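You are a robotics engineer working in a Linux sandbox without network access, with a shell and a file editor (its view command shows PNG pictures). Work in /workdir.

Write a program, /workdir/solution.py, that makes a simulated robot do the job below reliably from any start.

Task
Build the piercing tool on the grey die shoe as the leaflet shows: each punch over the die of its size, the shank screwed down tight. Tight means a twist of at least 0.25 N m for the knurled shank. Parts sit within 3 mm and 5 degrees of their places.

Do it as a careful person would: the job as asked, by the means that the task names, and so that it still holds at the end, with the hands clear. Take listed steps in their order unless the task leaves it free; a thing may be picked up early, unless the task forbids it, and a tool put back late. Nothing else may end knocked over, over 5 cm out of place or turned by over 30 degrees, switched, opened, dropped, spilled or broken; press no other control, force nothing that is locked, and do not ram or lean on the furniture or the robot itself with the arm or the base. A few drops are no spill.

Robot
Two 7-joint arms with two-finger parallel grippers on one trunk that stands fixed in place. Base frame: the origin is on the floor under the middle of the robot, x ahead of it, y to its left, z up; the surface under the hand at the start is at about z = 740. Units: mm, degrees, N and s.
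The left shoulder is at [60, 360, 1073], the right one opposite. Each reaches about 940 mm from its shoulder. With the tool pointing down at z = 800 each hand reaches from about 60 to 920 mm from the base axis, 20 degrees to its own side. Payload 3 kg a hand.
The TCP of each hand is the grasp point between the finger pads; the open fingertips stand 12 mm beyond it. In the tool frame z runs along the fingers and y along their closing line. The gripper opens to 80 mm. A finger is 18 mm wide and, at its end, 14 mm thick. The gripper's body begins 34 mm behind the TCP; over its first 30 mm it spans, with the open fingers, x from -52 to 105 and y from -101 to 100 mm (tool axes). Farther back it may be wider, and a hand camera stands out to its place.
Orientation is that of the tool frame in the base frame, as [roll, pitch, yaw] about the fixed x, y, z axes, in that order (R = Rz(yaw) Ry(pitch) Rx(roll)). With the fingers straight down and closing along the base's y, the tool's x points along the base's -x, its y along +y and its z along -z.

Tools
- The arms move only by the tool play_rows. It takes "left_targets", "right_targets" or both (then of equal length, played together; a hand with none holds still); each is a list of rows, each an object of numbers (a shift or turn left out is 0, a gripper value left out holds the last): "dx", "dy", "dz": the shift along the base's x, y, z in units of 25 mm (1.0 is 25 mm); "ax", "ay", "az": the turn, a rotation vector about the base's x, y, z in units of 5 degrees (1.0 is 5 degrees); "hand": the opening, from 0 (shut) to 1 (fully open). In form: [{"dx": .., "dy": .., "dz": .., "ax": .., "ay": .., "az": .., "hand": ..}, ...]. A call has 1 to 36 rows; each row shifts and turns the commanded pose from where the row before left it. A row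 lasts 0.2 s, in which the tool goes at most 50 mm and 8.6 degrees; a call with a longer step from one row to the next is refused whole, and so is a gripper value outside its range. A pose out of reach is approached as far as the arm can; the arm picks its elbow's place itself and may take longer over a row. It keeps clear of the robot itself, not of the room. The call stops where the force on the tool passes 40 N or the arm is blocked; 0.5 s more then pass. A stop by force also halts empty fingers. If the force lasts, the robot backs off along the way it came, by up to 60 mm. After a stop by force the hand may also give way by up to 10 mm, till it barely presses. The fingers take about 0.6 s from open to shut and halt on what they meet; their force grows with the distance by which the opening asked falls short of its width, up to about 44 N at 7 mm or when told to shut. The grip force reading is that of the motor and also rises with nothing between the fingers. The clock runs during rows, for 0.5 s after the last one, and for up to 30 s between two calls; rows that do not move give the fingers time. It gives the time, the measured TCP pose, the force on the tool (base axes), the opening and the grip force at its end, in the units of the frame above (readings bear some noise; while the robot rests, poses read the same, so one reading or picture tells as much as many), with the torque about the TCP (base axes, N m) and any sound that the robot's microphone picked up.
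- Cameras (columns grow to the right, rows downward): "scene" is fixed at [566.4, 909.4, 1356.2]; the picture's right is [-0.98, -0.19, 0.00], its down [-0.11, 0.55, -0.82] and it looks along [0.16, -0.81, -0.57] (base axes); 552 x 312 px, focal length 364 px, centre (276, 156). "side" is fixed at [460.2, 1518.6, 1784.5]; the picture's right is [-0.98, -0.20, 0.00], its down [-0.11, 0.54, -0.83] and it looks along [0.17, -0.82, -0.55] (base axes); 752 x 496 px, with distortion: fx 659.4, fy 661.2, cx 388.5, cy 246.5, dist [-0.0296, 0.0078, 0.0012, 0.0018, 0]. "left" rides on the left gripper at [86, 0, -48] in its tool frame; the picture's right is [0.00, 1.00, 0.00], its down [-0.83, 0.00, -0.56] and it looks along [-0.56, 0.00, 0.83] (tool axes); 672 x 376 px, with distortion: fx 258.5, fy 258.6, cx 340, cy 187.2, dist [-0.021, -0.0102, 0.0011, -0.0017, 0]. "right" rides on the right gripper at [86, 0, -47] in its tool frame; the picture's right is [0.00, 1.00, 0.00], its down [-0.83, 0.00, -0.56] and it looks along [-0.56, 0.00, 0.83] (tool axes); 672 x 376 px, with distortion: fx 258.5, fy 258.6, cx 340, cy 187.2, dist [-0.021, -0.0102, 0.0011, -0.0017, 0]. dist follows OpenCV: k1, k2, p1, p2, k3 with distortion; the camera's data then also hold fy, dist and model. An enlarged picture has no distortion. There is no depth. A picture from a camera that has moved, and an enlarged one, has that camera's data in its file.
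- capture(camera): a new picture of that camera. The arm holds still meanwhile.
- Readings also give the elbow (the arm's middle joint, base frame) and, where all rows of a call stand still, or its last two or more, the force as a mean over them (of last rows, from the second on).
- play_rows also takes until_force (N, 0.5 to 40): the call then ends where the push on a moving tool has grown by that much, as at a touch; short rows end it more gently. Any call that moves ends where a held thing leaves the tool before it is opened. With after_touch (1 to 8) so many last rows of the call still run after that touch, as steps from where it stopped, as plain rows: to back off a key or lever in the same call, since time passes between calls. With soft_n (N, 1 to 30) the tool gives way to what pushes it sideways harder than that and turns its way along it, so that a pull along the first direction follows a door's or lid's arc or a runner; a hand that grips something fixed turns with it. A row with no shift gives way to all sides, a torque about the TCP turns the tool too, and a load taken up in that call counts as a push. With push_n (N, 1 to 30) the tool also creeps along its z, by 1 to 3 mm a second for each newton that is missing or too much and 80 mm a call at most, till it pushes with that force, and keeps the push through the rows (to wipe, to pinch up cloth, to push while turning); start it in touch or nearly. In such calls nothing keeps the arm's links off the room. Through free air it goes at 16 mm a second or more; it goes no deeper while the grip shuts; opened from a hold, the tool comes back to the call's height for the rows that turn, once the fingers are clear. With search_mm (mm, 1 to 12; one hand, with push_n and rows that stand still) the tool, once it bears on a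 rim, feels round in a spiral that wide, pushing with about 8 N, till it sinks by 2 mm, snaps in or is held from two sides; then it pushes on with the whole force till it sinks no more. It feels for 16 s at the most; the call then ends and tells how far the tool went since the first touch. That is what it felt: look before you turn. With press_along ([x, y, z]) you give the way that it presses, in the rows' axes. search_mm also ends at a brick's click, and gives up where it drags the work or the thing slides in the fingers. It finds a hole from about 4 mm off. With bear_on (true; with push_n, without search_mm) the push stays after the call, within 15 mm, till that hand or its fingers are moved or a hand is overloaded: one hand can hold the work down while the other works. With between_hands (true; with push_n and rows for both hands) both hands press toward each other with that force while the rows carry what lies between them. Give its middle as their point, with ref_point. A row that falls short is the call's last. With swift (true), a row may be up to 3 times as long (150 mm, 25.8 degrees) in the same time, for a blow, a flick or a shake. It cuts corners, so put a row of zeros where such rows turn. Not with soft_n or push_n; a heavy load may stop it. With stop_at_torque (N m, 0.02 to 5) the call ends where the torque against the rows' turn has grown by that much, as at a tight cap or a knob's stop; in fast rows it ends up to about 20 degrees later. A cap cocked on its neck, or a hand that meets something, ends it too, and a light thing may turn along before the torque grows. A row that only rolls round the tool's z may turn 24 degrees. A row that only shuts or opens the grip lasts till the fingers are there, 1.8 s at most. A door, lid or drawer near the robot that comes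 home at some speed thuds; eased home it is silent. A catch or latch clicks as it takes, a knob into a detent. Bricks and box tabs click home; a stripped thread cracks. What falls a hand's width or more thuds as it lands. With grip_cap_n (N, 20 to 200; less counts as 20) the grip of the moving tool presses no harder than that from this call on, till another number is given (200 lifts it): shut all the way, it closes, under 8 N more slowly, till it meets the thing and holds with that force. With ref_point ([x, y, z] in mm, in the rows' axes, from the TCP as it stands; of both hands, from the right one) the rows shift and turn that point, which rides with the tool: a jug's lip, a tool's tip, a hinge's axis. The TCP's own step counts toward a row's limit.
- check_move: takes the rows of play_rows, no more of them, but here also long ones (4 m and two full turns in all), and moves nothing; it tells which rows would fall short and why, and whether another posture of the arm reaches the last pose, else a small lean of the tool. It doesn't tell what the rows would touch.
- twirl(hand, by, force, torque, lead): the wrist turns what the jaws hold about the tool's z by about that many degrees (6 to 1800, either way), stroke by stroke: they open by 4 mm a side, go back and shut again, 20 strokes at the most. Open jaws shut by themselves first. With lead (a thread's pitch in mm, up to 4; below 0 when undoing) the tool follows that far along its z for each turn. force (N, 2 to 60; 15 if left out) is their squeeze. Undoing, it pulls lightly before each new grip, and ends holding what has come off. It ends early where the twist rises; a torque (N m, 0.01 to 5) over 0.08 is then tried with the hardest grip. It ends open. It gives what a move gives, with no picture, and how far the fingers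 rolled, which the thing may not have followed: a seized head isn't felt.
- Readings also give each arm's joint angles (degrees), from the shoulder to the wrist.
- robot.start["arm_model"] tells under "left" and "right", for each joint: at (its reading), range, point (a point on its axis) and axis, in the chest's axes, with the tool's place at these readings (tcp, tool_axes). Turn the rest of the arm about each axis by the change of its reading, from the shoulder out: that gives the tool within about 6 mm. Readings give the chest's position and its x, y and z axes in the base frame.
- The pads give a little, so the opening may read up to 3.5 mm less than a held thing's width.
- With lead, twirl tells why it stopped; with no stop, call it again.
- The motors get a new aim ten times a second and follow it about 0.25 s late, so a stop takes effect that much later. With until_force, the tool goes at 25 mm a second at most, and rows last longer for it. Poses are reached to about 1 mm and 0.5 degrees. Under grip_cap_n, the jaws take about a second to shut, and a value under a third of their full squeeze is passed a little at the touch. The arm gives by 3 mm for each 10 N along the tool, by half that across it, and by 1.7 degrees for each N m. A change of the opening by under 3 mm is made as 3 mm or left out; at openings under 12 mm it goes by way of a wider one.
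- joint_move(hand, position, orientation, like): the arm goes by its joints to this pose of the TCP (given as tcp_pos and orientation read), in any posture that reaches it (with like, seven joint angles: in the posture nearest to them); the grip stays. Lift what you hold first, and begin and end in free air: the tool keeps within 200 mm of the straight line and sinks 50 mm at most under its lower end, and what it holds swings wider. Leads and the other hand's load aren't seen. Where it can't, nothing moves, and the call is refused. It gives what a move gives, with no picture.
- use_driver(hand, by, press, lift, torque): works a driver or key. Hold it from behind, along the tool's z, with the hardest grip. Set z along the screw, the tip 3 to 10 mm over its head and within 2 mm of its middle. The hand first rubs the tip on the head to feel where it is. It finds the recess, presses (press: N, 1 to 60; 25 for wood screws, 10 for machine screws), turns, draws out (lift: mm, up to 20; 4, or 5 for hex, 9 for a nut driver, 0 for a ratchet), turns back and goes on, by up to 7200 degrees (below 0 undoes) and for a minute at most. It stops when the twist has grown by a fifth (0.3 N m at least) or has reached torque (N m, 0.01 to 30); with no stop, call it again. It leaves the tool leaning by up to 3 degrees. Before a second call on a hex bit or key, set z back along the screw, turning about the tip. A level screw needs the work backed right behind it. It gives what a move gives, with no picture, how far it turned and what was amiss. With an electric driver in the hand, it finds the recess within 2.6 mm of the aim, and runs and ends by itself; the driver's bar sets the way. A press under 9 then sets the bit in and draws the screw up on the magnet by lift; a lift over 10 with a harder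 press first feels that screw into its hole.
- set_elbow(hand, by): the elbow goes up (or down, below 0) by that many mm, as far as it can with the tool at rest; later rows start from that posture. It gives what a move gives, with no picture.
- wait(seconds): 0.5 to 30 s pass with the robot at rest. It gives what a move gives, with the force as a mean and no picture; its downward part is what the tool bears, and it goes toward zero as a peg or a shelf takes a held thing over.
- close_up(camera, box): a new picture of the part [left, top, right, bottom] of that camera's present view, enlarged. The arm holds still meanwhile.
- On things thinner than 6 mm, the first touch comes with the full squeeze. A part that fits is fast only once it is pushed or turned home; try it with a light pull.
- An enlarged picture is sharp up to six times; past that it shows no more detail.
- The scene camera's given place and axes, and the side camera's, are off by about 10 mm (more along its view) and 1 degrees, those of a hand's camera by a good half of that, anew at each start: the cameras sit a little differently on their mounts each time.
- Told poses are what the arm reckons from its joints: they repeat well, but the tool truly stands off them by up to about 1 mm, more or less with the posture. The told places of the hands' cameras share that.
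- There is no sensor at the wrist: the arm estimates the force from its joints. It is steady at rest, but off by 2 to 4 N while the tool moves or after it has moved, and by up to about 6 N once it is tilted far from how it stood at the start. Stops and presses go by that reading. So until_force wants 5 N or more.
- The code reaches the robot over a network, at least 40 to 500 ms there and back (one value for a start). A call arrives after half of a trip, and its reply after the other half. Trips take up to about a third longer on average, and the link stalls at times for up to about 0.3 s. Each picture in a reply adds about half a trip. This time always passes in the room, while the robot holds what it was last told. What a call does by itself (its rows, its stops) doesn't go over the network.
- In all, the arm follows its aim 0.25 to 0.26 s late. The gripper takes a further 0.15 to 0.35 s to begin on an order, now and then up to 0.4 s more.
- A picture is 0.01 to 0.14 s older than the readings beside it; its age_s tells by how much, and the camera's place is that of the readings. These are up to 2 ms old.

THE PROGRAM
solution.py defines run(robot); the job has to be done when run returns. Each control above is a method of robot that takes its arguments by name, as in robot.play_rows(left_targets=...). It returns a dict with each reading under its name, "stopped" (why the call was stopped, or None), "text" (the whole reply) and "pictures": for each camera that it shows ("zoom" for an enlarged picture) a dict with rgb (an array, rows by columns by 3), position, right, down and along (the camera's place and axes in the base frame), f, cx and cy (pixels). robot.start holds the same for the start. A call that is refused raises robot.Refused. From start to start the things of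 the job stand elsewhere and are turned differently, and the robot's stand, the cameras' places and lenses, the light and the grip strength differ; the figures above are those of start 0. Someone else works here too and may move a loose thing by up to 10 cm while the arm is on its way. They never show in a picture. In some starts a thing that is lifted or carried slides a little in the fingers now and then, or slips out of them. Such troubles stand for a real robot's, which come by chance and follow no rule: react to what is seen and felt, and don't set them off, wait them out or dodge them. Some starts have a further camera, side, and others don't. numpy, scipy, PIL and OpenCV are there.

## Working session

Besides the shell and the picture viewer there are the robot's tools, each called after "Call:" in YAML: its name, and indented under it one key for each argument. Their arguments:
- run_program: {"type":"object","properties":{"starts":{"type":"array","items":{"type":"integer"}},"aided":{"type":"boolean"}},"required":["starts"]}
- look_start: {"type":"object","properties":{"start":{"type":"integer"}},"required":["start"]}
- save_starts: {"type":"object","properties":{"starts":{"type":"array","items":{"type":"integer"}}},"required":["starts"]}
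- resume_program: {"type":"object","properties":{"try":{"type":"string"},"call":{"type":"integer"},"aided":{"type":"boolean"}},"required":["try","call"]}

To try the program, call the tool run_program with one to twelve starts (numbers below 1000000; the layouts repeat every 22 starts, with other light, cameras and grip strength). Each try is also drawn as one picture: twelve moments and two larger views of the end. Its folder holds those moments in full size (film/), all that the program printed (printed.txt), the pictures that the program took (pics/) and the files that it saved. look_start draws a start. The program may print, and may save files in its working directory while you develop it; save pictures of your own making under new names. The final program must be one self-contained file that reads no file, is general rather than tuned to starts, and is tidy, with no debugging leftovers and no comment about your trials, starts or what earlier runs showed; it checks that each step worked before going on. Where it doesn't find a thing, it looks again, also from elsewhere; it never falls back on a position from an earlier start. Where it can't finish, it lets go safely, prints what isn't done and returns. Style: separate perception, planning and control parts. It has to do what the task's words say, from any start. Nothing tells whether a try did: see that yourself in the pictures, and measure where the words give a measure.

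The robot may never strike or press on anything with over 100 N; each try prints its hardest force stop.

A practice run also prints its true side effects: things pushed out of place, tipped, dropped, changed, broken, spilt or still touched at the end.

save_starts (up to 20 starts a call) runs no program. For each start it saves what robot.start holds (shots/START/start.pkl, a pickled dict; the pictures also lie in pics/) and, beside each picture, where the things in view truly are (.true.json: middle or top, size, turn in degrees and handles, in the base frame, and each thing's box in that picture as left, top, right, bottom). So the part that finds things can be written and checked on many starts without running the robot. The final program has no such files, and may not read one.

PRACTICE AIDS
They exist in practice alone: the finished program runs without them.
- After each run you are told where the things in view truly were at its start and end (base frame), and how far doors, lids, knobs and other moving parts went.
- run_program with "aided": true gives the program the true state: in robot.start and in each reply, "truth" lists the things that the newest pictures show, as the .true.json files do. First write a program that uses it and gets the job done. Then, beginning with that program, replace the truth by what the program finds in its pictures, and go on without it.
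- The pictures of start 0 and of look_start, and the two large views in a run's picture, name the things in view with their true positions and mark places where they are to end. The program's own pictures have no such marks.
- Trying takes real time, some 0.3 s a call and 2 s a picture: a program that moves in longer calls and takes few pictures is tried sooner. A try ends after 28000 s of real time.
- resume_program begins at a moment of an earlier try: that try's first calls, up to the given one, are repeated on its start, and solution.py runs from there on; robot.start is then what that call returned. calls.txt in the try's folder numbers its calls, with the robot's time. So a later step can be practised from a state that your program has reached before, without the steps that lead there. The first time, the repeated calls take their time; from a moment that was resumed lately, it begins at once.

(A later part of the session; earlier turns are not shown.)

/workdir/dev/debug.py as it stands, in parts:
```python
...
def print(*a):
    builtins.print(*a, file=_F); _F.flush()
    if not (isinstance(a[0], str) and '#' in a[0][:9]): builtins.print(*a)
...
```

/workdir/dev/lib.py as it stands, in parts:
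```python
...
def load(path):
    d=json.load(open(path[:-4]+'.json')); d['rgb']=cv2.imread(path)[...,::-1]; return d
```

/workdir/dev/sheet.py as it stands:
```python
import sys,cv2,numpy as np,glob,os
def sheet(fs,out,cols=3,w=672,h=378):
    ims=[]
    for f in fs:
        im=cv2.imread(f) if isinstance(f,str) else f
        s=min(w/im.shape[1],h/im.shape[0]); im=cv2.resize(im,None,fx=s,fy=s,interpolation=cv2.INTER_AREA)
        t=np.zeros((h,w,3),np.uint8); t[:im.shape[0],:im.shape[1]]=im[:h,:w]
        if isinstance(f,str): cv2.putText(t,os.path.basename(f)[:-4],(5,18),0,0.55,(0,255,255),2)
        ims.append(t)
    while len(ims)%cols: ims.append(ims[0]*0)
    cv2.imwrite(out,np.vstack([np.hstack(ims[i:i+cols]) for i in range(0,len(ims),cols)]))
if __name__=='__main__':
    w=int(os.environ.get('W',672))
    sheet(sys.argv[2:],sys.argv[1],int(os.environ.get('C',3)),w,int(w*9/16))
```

```bash
cd /workdir && awk '/PLAN shank/{f=1} f' runs/024_start12/log.txt | head -52 | cut -c1-170; for s in 1 2 3 12; do echo == $s; grep -E "held |moved" runs/024_start$s/log.txt | grep -v took | awk '/held/{h=$4" "$5; for(i=1;i<=NF;i++) if($i ~ /^n[0-9]/) sc=$(i-1)} /moved/{printf "%s %s:%s, ", h, sc, $4}'; echo; done
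```

```text
 612.8 #355 PLAN shank right cost 52 twist -180 tilt 28 at [ 700.92 -277.71  790.  ]
 616.6 #356   travel r [ 700.5 -278.1  822.2] h-172 t27.9 r-0.1 F[0.3 0.1 0.8] w39.1 [  -8   36    8  117  -58    0 -132]
 616.6 #357   fit shank 0.61 n282 [ 700.08 -280.14  746.79] d[-0.84 -2.43  0.79] y-0.0 l0.5 err[-0.14 -0.16  0.78] tilt0
 619.1 #359   settle r [ 699.  -280.4  822.9] h-173 t28.3 r0.1 F[-0.4  0.5  0.6] w39.1 off [-0.22 -0.15  0.08]
 621.3 #360   settle r [ 698.8 -280.3  789.7] h-173 t27.7 r0.3 F[ 0.7 -0.3  1.2] w39.1 off [-0.42 -0.05 -0.3 ]
 624.2 #363   fit shank 0.55 n200 [ 699.81 -281.16  746.6 ] d[ 0.58 -0.92  0.6 ] y0.0 l0.5 err[-0.44 -0.15  0.6 ] tilt0
 626.2 #364   took r [ 699.2 -280.3  815.6] h-173 t27.8 r-0.0 F[ 0.4 -0.4 -3.2] w24.6 grip 22.8 held [-20.4    0.88  38.76]
 630.2 #365   travel r [788.5  30.7 880.4] h-143 t27.7 r0.4 F[ 0.   0.5 -1.1] w24.6 [   2   61   37   73  -45   31 -168]
 630.2 #366   held shank 0.50 n200 [789.83  30.61 836.82] d[1.01 0.71 0.41] y30.1 l0.8 err[-0.48 -0.54 -0.18] tilt0
 630.2 #366      moved 0.55
 630.2 #367   guide top plate 0.78 n192 [790.18  29.99 812.33] d[0.85 0.14 0.33] y-89.1 l0.0 err[ 0.18 -0.02  0.33] tilt0
 635.1 #371   settle r [789.   30.7 874.4] h-143 t27.7 r0.4 F[ 0.  -1.5 -2.6] w24.6 off [-0.51 -0.03  0.1 ]
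 637.4 #372   push 6 r [789.5  30.8 870.8] h-143 t27.6 r-0.2 F[ 1.8 -0.8  5.4] w24.6
 641.5 #373   screw r [788.9  31.3 870.4] h137 t26.7 r-0.5 F[1.6 1.9 2.7] w24.5
 643.5 #374   push 1 r [789.1  31.4 870.3] h137 t26.6 r-0.4 F[-0.1  1.2 -1.3] w24.5
 648.5 #378   fit shank 0.59 n299 [789.29  29.65 827.7 ] d[-0.04 -0.19  0.7 ] y-89.9 l0.6 err[-0.94  0.81  0.69] tilt0
 654.3 #379   travel r [ 679.7 -519.6 1000.6] h-15 t-0.3 r-0.1 F[ 0.3  0.9 -1.4] w60.5 [ -6  20  -9 103   3  57  -2]
 658.5 #380   travel l [789.2  29.6 900.3] h-69 t0.1 r0.0 F[ 1.3 -0.8  0.8] w39.0 [ 22  65   7  41  -6  74 -43]
 658.5 #381   fit shank 0.55 n274 [789.18  29.19 827.31] d[-0.15 -0.65  0.31] y-89.9 l0.4 err[-0.72  0.02  0.31] tilt0
 663.1 #385   settle l [789.1  28.8 901.4] h-69 t0.1 r-0.0 F[ 1.2 -1.5  0.4] w39.0 off [-0.4   0.32  0.4 ]
 666.5 #387   settle l [789.6  28.4 871.4] h-69 t0.0 r0.1 F[0.8 0.2 0. ] w39.0 off [ 0.1  -0.08  0.4 ]
 728.5 #388   twirl False 900.0 l [789.5  28.8 867.3] h-69 t0.1 r0.7 F[ 1.4 -0.8  0.1] w38.8
 728.5 #389   ! ['stopped: it turns too hard, or the strokes slip, at about 0.37 N m']
 792.6 #389   twirl False 745.0 l [788.6  29.9 866.7] h-120 t0.7 r0.7 F[0.9 0.5 1. ] w38.7
 792.6 #390   ! ['stopped: it turns too hard, or the strokes slip, at about 0.39 N m']
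 820.4 #390   twirl False 115.0 l [788.8  30.  867.2] h-80 t0.1 r0.2 F[ 0.5 -0.7  1. ] w38.7
Trying again to tighten the shank: the shank does not come tight.
 822.6 #391   travel l [789.6  29.7 896.4] h-69 t0.0 r0.2 F[1.6 0.4 2. ] w38.7 [ 22  65   7  42  -7  73 -43]
 822.6 #392   fit shank 0.52 n275 [788.58  29.47 821.59] d[-0.76 -0.37 -1.2 ] y-89.9 l0.3 err[-1.37 -0.64  0.59] tilt0
 824.1 #393   settle l [788.2  30.6 897.1] h-69 t0.0 r0.2 F[ 0.6 -0.9  0.4] w38.7 off [ 0.   -0.02  0.3 ]
 830.8 #398   settle l [788.2  30.8 867.7] h-69 t-0.2 r-0.1 F[ 0.7  0.3 -0.6] w38.7 off [0.   0.18 0.9 ]
 898.9 #399   twirl False 900.0 l [789.5  29.5 867.7] h-69 t-0.2 r-0.1 F[ 0.7 -0.3 -0.4] w38.5
 898.9 #400   ! ['stopped: the twist at the wrist rose to the torque asked for']
 928.4 #400   twirl True 190.0 l [789.7  28.7 866.7] h-98 t-0.4 r-0.1 F[ 1.6 -0.1 -0.1] w38.7
 938.3 #408   wring 0.28 l [789.3  28.5 866.7] h-113 t-0.4 r-0.0 F[ 0.7 -0.1  0.5] w38.5
Trying again to tighten the shank: the shank took only 0.28 N m.
 941.4 #409   travel l [789.6  29.9 895.6] h-69 t-0.1 r0.0 F[1.6 0.2 0.1] w38.5 [ 22  65   6  42  -6  74 -43]
 941.4 #410   fit shank 0.53 n274 [789.07  30.19 821.48] d[-0.26  0.35 -0.32] y-89.9 l0.3 err[-0.87  0.07  0.48] tilt0
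 944.9 #413   settle l [788.9  30.3 896. ] h-70 t-0.1 r-0.0 F[ 0.8  0.4 -0.1] w38.5 off [-0.16 -0.02  0.2 ]
 949.3 #416   settle l [789.1  30.5 865.6] h-70 t-0.1 r0.0 F[1.3 0.1 0.6] w38.5 off [ 0.04  0.18 -0.2 ]
 949.3 #417   ! ['stopped: the twist at the wrist rose to the torque asked for']
1004.4 #417   twirl True 568.0 l [789.6  29.4 866.1] h-97 t-0.3 r-0.0 F[ 1.2 -1.5  1.3] w38.6
1014.5 #425   wring 0.28 l [789.7  29.6 865.9] h-112 t-0.3 r-0.0 F[ 1.3 -0.2  0.4] w38.6
Trying again to tighten the shank: the shank took only 0.28 N m.
1017.7 #426   travel l [788.5  28.9 896.2] h-69 t0.0 r0.2 F[ 0.4 -0.9  0.8] w38.6 [ 22  64   6  43  -6  73 -43]
1017.7 #427   fit shank 0.53 n275 [789.08  30.3  821.41] d[-0.26  0.46 -0.88] y-89.9 l0.3 err[-0.86  0.18  0.41] tilt0
1022.3 #431   settle l [788.7  31.6 896.3] h-69 t0.1 r-0.1 F[1.1 0.3 0.1] w38.6 off [-0.14  0.54  0.  ]
1027.7 #435   settle l [788.8  30.9 866.5] h-69 t0.0 r0.0 F[ 1.4  1.1 -0.5] w38.6 off [-0.04 -0.16  0.2 ]
1089.2 #436   twirl False 870.0 l [790.5  29.4 865.5] h141 t0.3 r0.1 F[ 2.  -0.6 -0.4] w38.8
1089.2 #437   ! ['stopped: the twist at the wrist rose to the torque asked for']
1127.1 #437   twirl True 209.0 l [789.5  28.9 865.6] h-87 t-0.3 r-0.1 F[1.4 0.4 0.3] w38.7
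1137.5 #445   wring 0.28 l [789.7  29.1 865.5] h-102 t-0.3 r-0.0 F[ 1.8  0.  -0.1] w38.6
== 1
large die 0.67:0.66, small die 0.69:0.43, guide pillar 0.80:0.26, guide pillar 0.76:0.49, stripper plate 0.62:0.44, die spring 0.60:0.54, die spring 0.57:0.36, top plate 0.65:0.64, 
== 2
large die 0.69:0.27, small die 0.61:0.29, guide pillar 0.65:0.19, guide pillar 0.75:0.94, guide pillar 0.75:0.04, stripper plate 0.50:0.42, die spring 0.60:0.33, die spring 0.60:0.23, top plate 0.51:0.67, large punch 0.71:0.80, small punch 0.67:0.55, 
== 3
large die 0.64:0.38, small die 0.69:0.37, guide pillar 0.77:0.71, guide pillar 0.71:0.53, stripper plate 0.62:0.39, die spring 0.58:0.37, die spring 0.64:0.33, top plate 0.11:0.76, 
== 12
large die 0.77:0.66, small die 0.79:1.69, small die 0.81:0.04, guide pillar 0.72:0.86, guide pillar 0.77:0.92, guide pillar 0.80:0.06, stripper plate 0.61:0.42, die spring 0.57:0.52, die spring 0.64:0.58, top plate 0.61:0.56, large punch 0.77:0.73, small punch 0.74:0.60, shank 0.50 0.50:0.55, 
```

```bash
cd /workdir
python3 - <<'EOF'
import pickle,numpy as np
s=pickle.load(open('/workdir/shots/0/start.pkl','rb'))
for k,v in s['arm_model']['left'].items(): print(k,v)
EOF
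ls runs/024_start1/pics | grep -E "right.png" | tail -12 | tr '\n' ' '; ls runs/024_start2/pics | grep -E "right.png" | tail -12| tr '\n' ' '
a=$(ls runs/024_start1/pics/*_right.png | tail -4 | sed -n '1p;3p'); b=$(ls runs/024_start2/pics/*_right.png | tail -4| sed -n '1p;3p'); W=900 C=2 python3 dev/sheet.py v/a.png $a $b
```

```text
at [-0.36, -4.03, 0.52, 133.7, 0.06, 50.38, 0.09]
range [[-164.0, 164.0], [-99.0, 99.0], [-164.0, 164.0], [6.0, 174.0], [-164.0, 164.0], [-33.0, 179.0], [-209.0, 119.0]]
point [[60.0, 360.0, 0.0], [60.0, 360.0, 0.0], [37.8, 359.9, 315.2], [120.1, 359.6, 321.0], [468.3, 358.8, 139.4], [468.3, 358.8, 139.4], [556.2, 358.5, 32.3]]
axis [[0.0, 0.0, -1.0], [-0.0063, 1.0, 0.0], [0.0703, 0.0004, -0.9975], [0.0028, 1.0, 0.0006], [-0.7698, 0.0018, 0.6383], [0.0021, 1.0, -0.0002], [0.0008, 0.0002, 1.0]]
slides [False, False, False, False, False, False, False]
tcp [556.2, 358.5, -67.7]
tool_axes [[-1.0, 0.0005, 0.0008], [0.0005, 1.0, -0.0002], [-0.0008, -0.0002, -1.0]]
373_right.png 374_right.png 388_right.png 389_right.png 404_right.png 405_right.png 419_right.png 420_right.png 435_right.png 436_right.png 450_right.png 451_right.png 455_right.png 456_right.png 470_right.png 471_right.png 490_right.png 491_right.png 505_right.png 506_right.png 523_right.png 524_right.png 538_right.png 539_right.png 
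```

View /workdir/v/a.png

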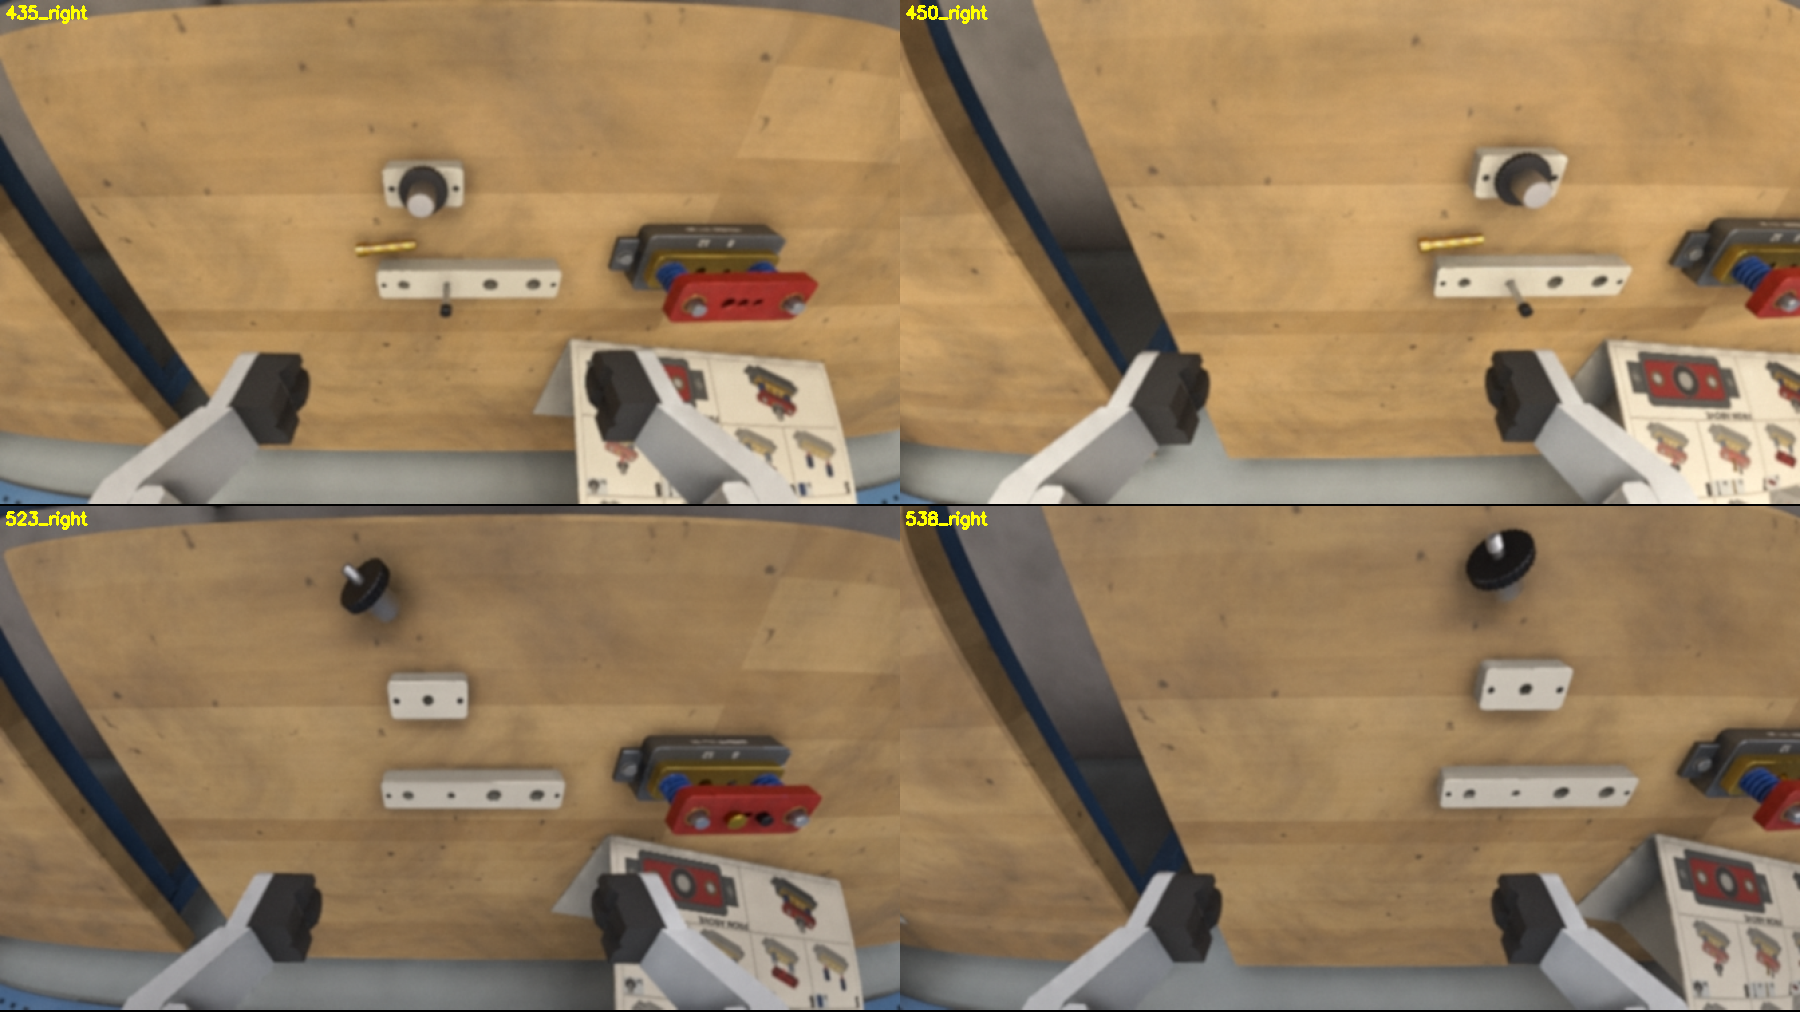

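```bash
cd /workdir && wc -l src/*.py dev/*.py && cat src/a_geometry.py src/b_parts.py
```

```text
   248 src/a_geometry.py
   176 src/b_parts.py
   205 src/c_vision.py
   249 src/d_finding.py
   181 src/e_planning.py
   114 src/f_control.py
   333 src/g_task.py
    50 dev/ba0.py
    30 dev/ba1.py
    46 dev/base.py
    13 dev/col.py
    28 dev/col2.py
    67 dev/debug.py
    16 dev/exp_head.py
    17 dev/lib.py
    18 dev/logs.py
   298 dev/proto_base.py
    14 dev/sheet.py
    20 dev/t1.py
    16 dev/t2.py
    18 dev/t3.py
    16 dev/t4.py
    11 dev/t5.py
    12 dev/t6.py
    24 dev/t7.py
    18 dev/topview.py
  2238 total
"""Builds the piercing tool on the die shoe, step by step as its leaflet shows.

Units are mm, degrees, N and s. Poses are 4 x 4 matrices in the base frame. A part's own frame
has its origin in the middle of its foot and z up; the x of a plate points to its large hole.
"""
import functools
import itertools
import math
from dataclasses import dataclass

import cv2
import numpy as np
from scipy.optimize import least_squares
from scipy.spatial.transform import Rotation

# ----------------------------------------------------------------------------------------------
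# Geometry
# ----------------------------------------------------------------------------------------------

UP = np.array([0.0, 0.0, 1.0])
TABLE_HEIGHT = 740.0


def unit(v):
    v = np.asarray(v, float)
    return v / np.maximum(np.linalg.norm(v, axis=-1, keepdims=True), 1e-12)


def turn(vector):
    """The rotation matrix of a rotation vector in degrees."""
    return cv2.Rodrigues(np.radians(np.asarray(vector, float)))[0]


def turn_vector(matrix):
    return Rotation.from_matrix(matrix).as_rotvec(degrees=True)


def frame(position=(0, 0, 0), rotation=None):
    pose = np.eye(4)
    pose[:3, 3] = position
    if rotation is not None:
        pose[:3, :3] = rotation
    return pose


def upright(position, yaw=0.0):
    return frame(position, turn([0, 0, yaw]))


def inverse(pose):
    return frame(-pose[:3, :3].T @ pose[:3, 3], pose[:3, :3].T)


def apply(pose, points):
    return np.asarray(points, float) @ pose[:3, :3].T + pose[:3, 3]


def shifted(pose, by):
    return frame(by) @ pose


def raised(pose, by):
    return shifted(pose, UP * by)


def yaw_of(pose):
    return math.degrees(math.atan2(pose[1, 0], pose[0, 0]))


def angle_between(a, b):
    return math.degrees(math.acos(np.clip(unit(a) @ unit(b), -1, 1)))


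def lean_of(pose):
    return angle_between(pose[:3, 2], UP)


def gap_between(a, b):
    """The shift and the turn from one pose to another."""
    cosine = (np.trace(a[:3, :3].T @ b[:3, :3]) - 1) / 2
    return float(np.linalg.norm(a[:3, 3] - b[:3, 3])), math.degrees(math.acos(np.clip(cosine, -1, 1)))


def wrap(angle):
    return (angle + 180) % 360 - 180


@dataclass
class Box:
    low: tuple
    high: tuple

    def blocks(self, points, eye):
        """Which of the sight lines from the points to the eye pass through the solid."""
        ray = eye - points
        ray = np.where(np.abs(ray) < 1e-9, 1e-9, ray)
        a, b = (self.low - points) / ray, (self.high - points) / ray
        return np.maximum(np.minimum(a, b).max(1), 0) < np.minimum(np.maximum(a, b).min(1), 1)

    def distance(self, points):
        out = np.maximum(self.low - points, points - self.high)
        return np.linalg.norm(np.maximum(out, 0), axis=-1) + np.minimum(out.max(-1), 0)

    def skin(self, spacing):
        axes = [np.linspace(a, b, math.ceil((b - a) / spacing) + 1) for a, b in zip(self.low, self.high)]
        points = np.stack(np.meshgrid(*axes), -1).reshape(-1, 3)
        return points[self.distance(points) > -1e-6]


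@dataclass
class Cylinder:
    radius: float
    low: float
    high: float

    def blocks(self, points, eye):
        ray = eye - points
        rise = np.where(np.abs(ray[:, 2]) < 1e-9, 1e-9, ray[:, 2])
        t0, t1 = (self.low - points[:, 2]) / rise, (self.high - points[:, 2]) / rise
        a = (ray[:, :2] ** 2).sum(1) + 1e-9
        b = (ray[:, :2] * points[:, :2]).sum(1)
        gap = b * b - a * ((points[:, :2] ** 2).sum(1) - self.radius ** 2)
        root = np.sqrt(np.maximum(gap, 0))
        enter = np.maximum(np.maximum(np.minimum(t0, t1), (-b - root) / a), 0)
        leave = np.minimum(np.minimum(np.maximum(t0, t1), (-b + root) / a), 1)
        return (gap > 0) & (enter < leave)

    def distance(self, points):
        out = np.stack([np.hypot(points[..., 0], points[..., 1]) - self.radius,
                        np.maximum(self.low - points[..., 2], points[..., 2] - self.high)], -1)
        return np.linalg.norm(np.maximum(out, 0), axis=-1) + np.minimum(out.max(-1), 0)


def ring(radius, z, x=0.0, spacing=1.5):
    """Points and tangents of a level circle, as rows of six numbers."""
    a = np.linspace(0, 2 * np.pi, max(20, int(2 * np.pi * radius / spacing)), endpoint=False)
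    c, s, o = np.cos(a), np.sin(a), np.zeros_like(a)
    return np.stack([x + radius * c, radius * s, o + z, -s, c, o], 1)


def line(start, end, spacing=1.5):
    start, end = np.asarray(start, float), np.asarray(end, float)
    count = max(1, int(np.linalg.norm(end - start) / spacing))
    t = ((np.arange(count) + 0.5) / count)[:, None]
    return np.hstack([start + t * (end - start), np.tile(unit(end - start), (count, 1))])


def rounded_rectangle(length, width, corner, z, spacing=3.0):
    a, b = length / 2 - corner, width / 2 - corner
    arcs = ring(corner, z, spacing=spacing)
    arcs[:, :2] += np.sign(arcs[:, :2] + 1e-9) * [a, b]
    sides = [line([-s * a, -s * width / 2, z], [s * a, -s * width / 2, z], spacing) for s in (1, -1)]
    ends = [line([s * length / 2, -s * b, z], [s * length / 2, s * b, z], spacing) for s in (1, -1)]
    return np.vstack([arcs] + sides + ends)


class Turned:
    """A part made on a lathe: its outer profile of (radius, height) pairs, and its bore."""

    round = True

    def __init__(self, profile, bore=0.0):
        self.profile, self.bore = np.array(profile, float), bore
        self.radius, self.height = self.profile.max(0)
        steps = list(zip(self.profile[:-1], self.profile[1:]))
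        self.flanks = [(a, b) for a, b in steps if b[1] - a[1] > 1.6]
        self.solids = [Cylinder(max(a[0], b[0]), a[1], b[1]) for a, b in steps if b[1] > a[1]]
        self.core = [Cylinder(min(a[0], b[0]) - 0.15, a[1] + 0.05, b[1] - 0.05)
                     for a, b in steps if b[1] > a[1]]
        rings = [ring(r, z) for r, z in self.profile]
        self.rims = np.vstack(rings + [ring(bore, z) for z in (0, self.height) if bore])
        self.hull = np.vstack(rings)[:, :3]

    def on_face(self, x, y, inset=0.0):
        """Which of these points of the upper face's plane lie on the face."""
        radius = np.hypot(x, y)
        return (radius < self.profile[-1, 0] - inset) & (radius >= (self.bore + inset if self.bore else 0))

    def edges(self, eye):
        """The edges that can be seen from this point of the part's frame."""
        bearing, away = math.atan2(eye[1], eye[0]), math.hypot(eye[0], eye[1])
        found = [self.rims]
        for (r0, z0), (r1, z1) in self.flanks:
            facing = (r0 + (r1 - r0) / (z1 - z0) * (eye[2] - z0)) / max(away, 1e-6)
            for side in (-1, 1) if abs(facing) < 1 else ():
                a = bearing + side * math.acos(facing)
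                c, s = math.cos(a), math.sin(a)
                found.append(line([r0 * c, r0 * s, z0], [r1 * c, r1 * s, z1]))
        return unhidden(np.vstack(found), eye, self.core)


class Slab:
    """A plate with round corners and a row of chamfered holes, each (x, radius, chamfer)."""

    round = False

    def __init__(self, length, width, height, corner, holes, rings=()):
        self.length, self.width, self.height, self.holes = length, width, height, holes
        self.radius = math.hypot(length, width) / 2
        self.solids = [Box((-length / 2, -width / 2, 0), (length / 2, width / 2, height))]
        self.core = [Box((0.6 - length / 2, 0.6 - width / 2, 0.4),
                         (length / 2 - 0.6, width / 2 - 0.6, height - 0.4))]
        face = [rounded_rectangle(length - 0.6, width - 0.6, corner, height - 0.3)]
        face += [ring(r + chamfer, height, x) for x, r, chamfer in holes]
        face += [ring(r, height, x) for x, r in rings]
        self.face = np.vstack(face)
        self.foot = rounded_rectangle(length, width, corner, 0.3, spacing=6.0)
        self.throats = np.vstack([np.zeros((0, 6))] + [ring(r, height - c, x) for x, r, c in holes if c])
        self.hull = np.vstack([self.foot[:, :3], self.foot[:, :3] + UP * height])

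    def on_face(self, x, y, inset=0.0):
        on = (np.abs(x) < self.length / 2 - inset) & (np.abs(y) < self.width / 2 - inset)
        for middle, radius, chamfer in self.holes:
            on &= np.hypot(x - middle, y) > radius + chamfer + inset
        return on

    def edges(self, eye):
        sight = unit(eye - self.throats[:, :3])
        inward = np.cross(UP, self.throats[:, 3:])
        lit = (sight * (inward + UP)).sum(1) > 0.6
        outward = np.cross(self.foot[:, 3:], UP)
        near = (unit(eye - self.foot[:, :3]) * outward).sum(1) > 0.15
        return np.vstack([self.face, self.throats[lit], self.foot[near]])


def unhidden(edges, eye, solids):
    keep = np.ones(len(edges), bool)
    for solid in solids:
        keep &= ~solid.blocks(edges[:, :3], eye)
    return edges[keep]


@dataclass
class Body:
    """Solids at a pose: something that hides the view or must not be run into."""
    solids: list
    pose: np.ndarray

    def blocks(self, points, eye):
        back = inverse(self.pose)
        points, eye = apply(back, points), apply(back, eye)
        return np.any([solid.blocks(points, eye) for solid in self.solids], 0)

    def distance(self, points):
        points = apply(inverse(self.pose), points)
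        return np.min([solid.distance(points) for solid in self.solids], 0)


# ----------------------------------------------------------------------------------------------
# The parts, the leaflet's steps and what is known of the bench
# ----------------------------------------------------------------------------------------------

@dataclass
class Tint:
    """A colour as the logarithms of red/green, blue/green and green, less those of the wood."""
    mean: tuple
    tolerance: tuple

    def likeness(self, tones):
        return np.exp(-0.5 * (((tones - self.mean) / self.tolerance) ** 4).sum(-1))


STEEL = Tint((-0.19, 0.36, 0.2), (0.16, 0.18, 0.7))
DARK_GREY = Tint((-0.23, 0.42, -0.35), (0.16, 0.2, 0.4))
LIGHT_GREY = Tint((-0.16, 0.27, 0.25), (0.12, 0.13, 0.35))
BLACK = Tint((-0.19, 0.37, -1.1), (0.2, 0.22, 0.6))
YELLOW = Tint((-0.01, -0.45, 0.1), (0.16, 0.25, 0.7))
GOLD = Tint((0.1, -0.7, -0.1), (0.25, 0.5, 0.9))
RED = Tint((0.8, 0.25, -0.88), (0.4, 0.3, 0.7))
BLUE = Tint((-0.55, 0.9, -0.35), (0.42, 0.35, 0.7))


@dataclass(eq=False)
class Kind:
    name: str
    shape: object
    tint: Tint              # of the shape's upper face
    width: float = 0.0      # between the jaws
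    grip: float = 0.0       # height of the TCP over the part's foot
    stand: float = 0.0      # height of its foot over the table, where it is kept
    force: float = 12.0     # the hardest push that it needs
    sure: float = 0.33      # the least share of its outline that has to show as edges


SHOE = Kind("die shoe", Slab(150, 76, 26, 8, [(-50, 8.25, 0.9), (-15, 9.25, 0.9), (15, 11.25, 0.9),
                                              (50, 8.25, 0.9)]), DARK_GREY, sure=0.42)
RACK = Kind("rack", Slab(210, 40, 24, 4, [], rings=[(-98, 3.2), (98, 3.2)]), LIGHT_GREY, sure=0.5)
SMALL_BUTTON = Kind("small die button", Turned([(8, 0), (9, 1), (9, 15.2), (8.35, 16)], bore=4.3),
                    STEEL, width=18, grip=20, force=30)
LARGE_BUTTON = Kind("large die button", Turned([(10, 0), (11, 1), (11, 15.2), (10.35, 16)], bore=6.3),
                    STEEL, width=22, grip=20, force=30)
PILLAR = Kind("guide pillar", Turned([(6.3, 0), (8, 3.3), (8, 88.8), (6.3, 92)]), STEEL, width=16, grip=80, stand=4)
STRIPPER = Kind("stripper plate", Slab(136, 44, 14, 7, [(-50, 8.6, 1), (-15, 4.6, 1), (15, 6.6, 1), (50, 8.6, 1)]),
                YELLOW, width=44, grip=17)
SPRING = Kind("die spring", Turned([(14.2, 0), (14.2, 32)], bore=8.8), BLUE, width=28.5, grip=28)
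TOP_PLATE = Kind("top plate", Slab(136, 52, 16, 7, [(-50, 8.3, 1), (-15, 4.3, 0.8), (0, 5.3, 0.8), (15, 6.3, 0.8),
                                                    (50, 8.3, 1)], rings=[(-50, 11.5), (50, 11.5)]),
                 RED, width=52, grip=16)
SMALL_PUNCH = Kind("small punch", Turned([(4, 0), (4, 57), (6.5, 57), (6.5, 65.4), (5.9, 66)]),
                   BLACK, width=13, grip=64, stand=4)
LARGE_PUNCH = Kind("large punch", Turned([(6, 0), (6, 57), (8.5, 57), (8.5, 65.4), (7.9, 66)]),
                   GOLD, width=17, grip=64, stand=4)
SHANK = Kind("shank", Turned([(5, 0), (5, 16.5), (23.8, 16.5), (23.8, 26), (12.5, 26), (12.5, 49), (11, 52)]),
             STEEL, width=25, grip=44, stand=6)

SHOE_LUGS = Box((-97, -17, 0), (97, 17, 17))
SHANK_HOLDER = Cylinder(38, -6, 16)
RACK_SLOTS = (-75, -25, 25, 75)
THREAD_PITCH, THREAD_TRAVEL, TIGHT = 1.5, 6.0, 0.25


@dataclass(eq=False)
class Step:
    """Where a part goes: along the shoe, and the height of its foot over the shoe's foot."""
    kind: Kind
    along: float
    entry: float            # where it meets its hole or its pillars
    rest: float             # where it ends
    guide: Kind = None      # the plate whose hole it goes into
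    pressed: bool = False   # whether it goes the last of the way under the shut fingertips
    screw: float = 0.0      # by how much it is screwed in before the fingers let go


LEAFLET = [
    Step(LARGE_BUTTON, 15, entry=26, rest=10, guide=SHOE, pressed=True),
    Step(SMALL_BUTTON, -15, entry=26, rest=10, guide=SHOE, pressed=True),
    Step(PILLAR, -50, entry=26, rest=6, guide=SHOE),
    Step(PILLAR, 50, entry=26, rest=6, guide=SHOE),
    Step(STRIPPER, 0, entry=98, rest=26),
    Step(SPRING, 50, entry=98, rest=40),
    Step(SPRING, -50, entry=98, rest=40),
    Step(TOP_PLATE, 0, entry=98, rest=72),
    Step(LARGE_PUNCH, 15, entry=88, rest=31, guide=TOP_PLATE, pressed=True),
    Step(SMALL_PUNCH, -15, entry=88, rest=31, guide=TOP_PLATE, pressed=True),
    Step(SHANK, 0, entry=88, rest=87, guide=TOP_PLATE, screw=80),
]


@dataclass(eq=False)
class Thing:
    kind: Kind
    pose: np.ndarray = None     # None while nobody knows where it is
    fitted: bool = False

    @property
    def body(self):
        return Body(self.kind.shape.solids, self.pose)

    @property
    def middle(self):
        return apply(self.pose, [0, 0, self.kind.shape.height / 2])


@dataclass
class Berth:
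    """A place to put a part."""
    pose: np.ndarray
    depth: float = 0.0      # how far over that pose the part meets its hole or its pillars
    guide: Thing = None     # the plate whose hole it goes into
    pressed: bool = False
    screw: float = 0.0

    @property
    def mouth(self):
        return apply(self.pose, [0, 0, self.depth])


class Bench:
    """Where everything was last seen."""

    def __init__(self):
        self.shoe, self.rack = Thing(SHOE), Thing(RACK)
        self.parts = [Thing(step.kind) for step in LEAFLET]
        self.holder = None

    @property
    def level(self):
        return TABLE_HEIGHT if self.shoe.pose is None else self.shoe.pose[2, 3]

    def known(self, but=None):
        things = [self.shoe, self.rack] + self.parts
        return [thing for thing in things if thing.pose is not None and thing is not but]

    def missing(self):
        return [thing for thing in [self.rack] + self.parts if thing.pose is None]

    def screens(self, but=None):
        """What may hide a thing from a camera."""
        return [Body(thing.kind.shape.core, thing.pose) for thing in self.known(but)]

    def obstacles(self, but=None):
        """What a hand has to keep clear of."""
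        bodies = [thing.body for thing in self.known(but)]
        if self.shoe.pose is not None:
            bodies.append(Body([SHOE_LUGS], self.shoe.pose))
        if self.holder is not None:
            bodies.append(Body([SHANK_HOLDER], self.holder))
        return bodies

    def skyline(self):
        """The height over which nothing stands."""
        tops = [thing.middle[2] + thing.kind.shape.height / 2 for thing in self.known()]
        return max(tops + [self.level + 100])

    def berth(self, step):
        guide = next((thing for thing in self.known() if thing.kind is step.guide), None)
        pose = self.shoe.pose @ frame([step.along, 0, step.rest])
        return Berth(pose, step.entry - step.rest, guide, step.pressed, step.screw)

    def home(self, thing):
        """The berth in which a loose part stands now."""
        if thing.kind.stand == 0:
            return Berth(thing.pose)
        if thing.kind is SHANK:
            return Berth(thing.pose, SHANK_HOLDER.high)
        return Berth(thing.pose, RACK.shape.height - thing.kind.stand, self.rack)

    def forget_loose_parts(self):
        self.rack.pose = self.holder = None
        for thing in self.parts:
            if not thing.fitted:
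                thing.pose = None
```

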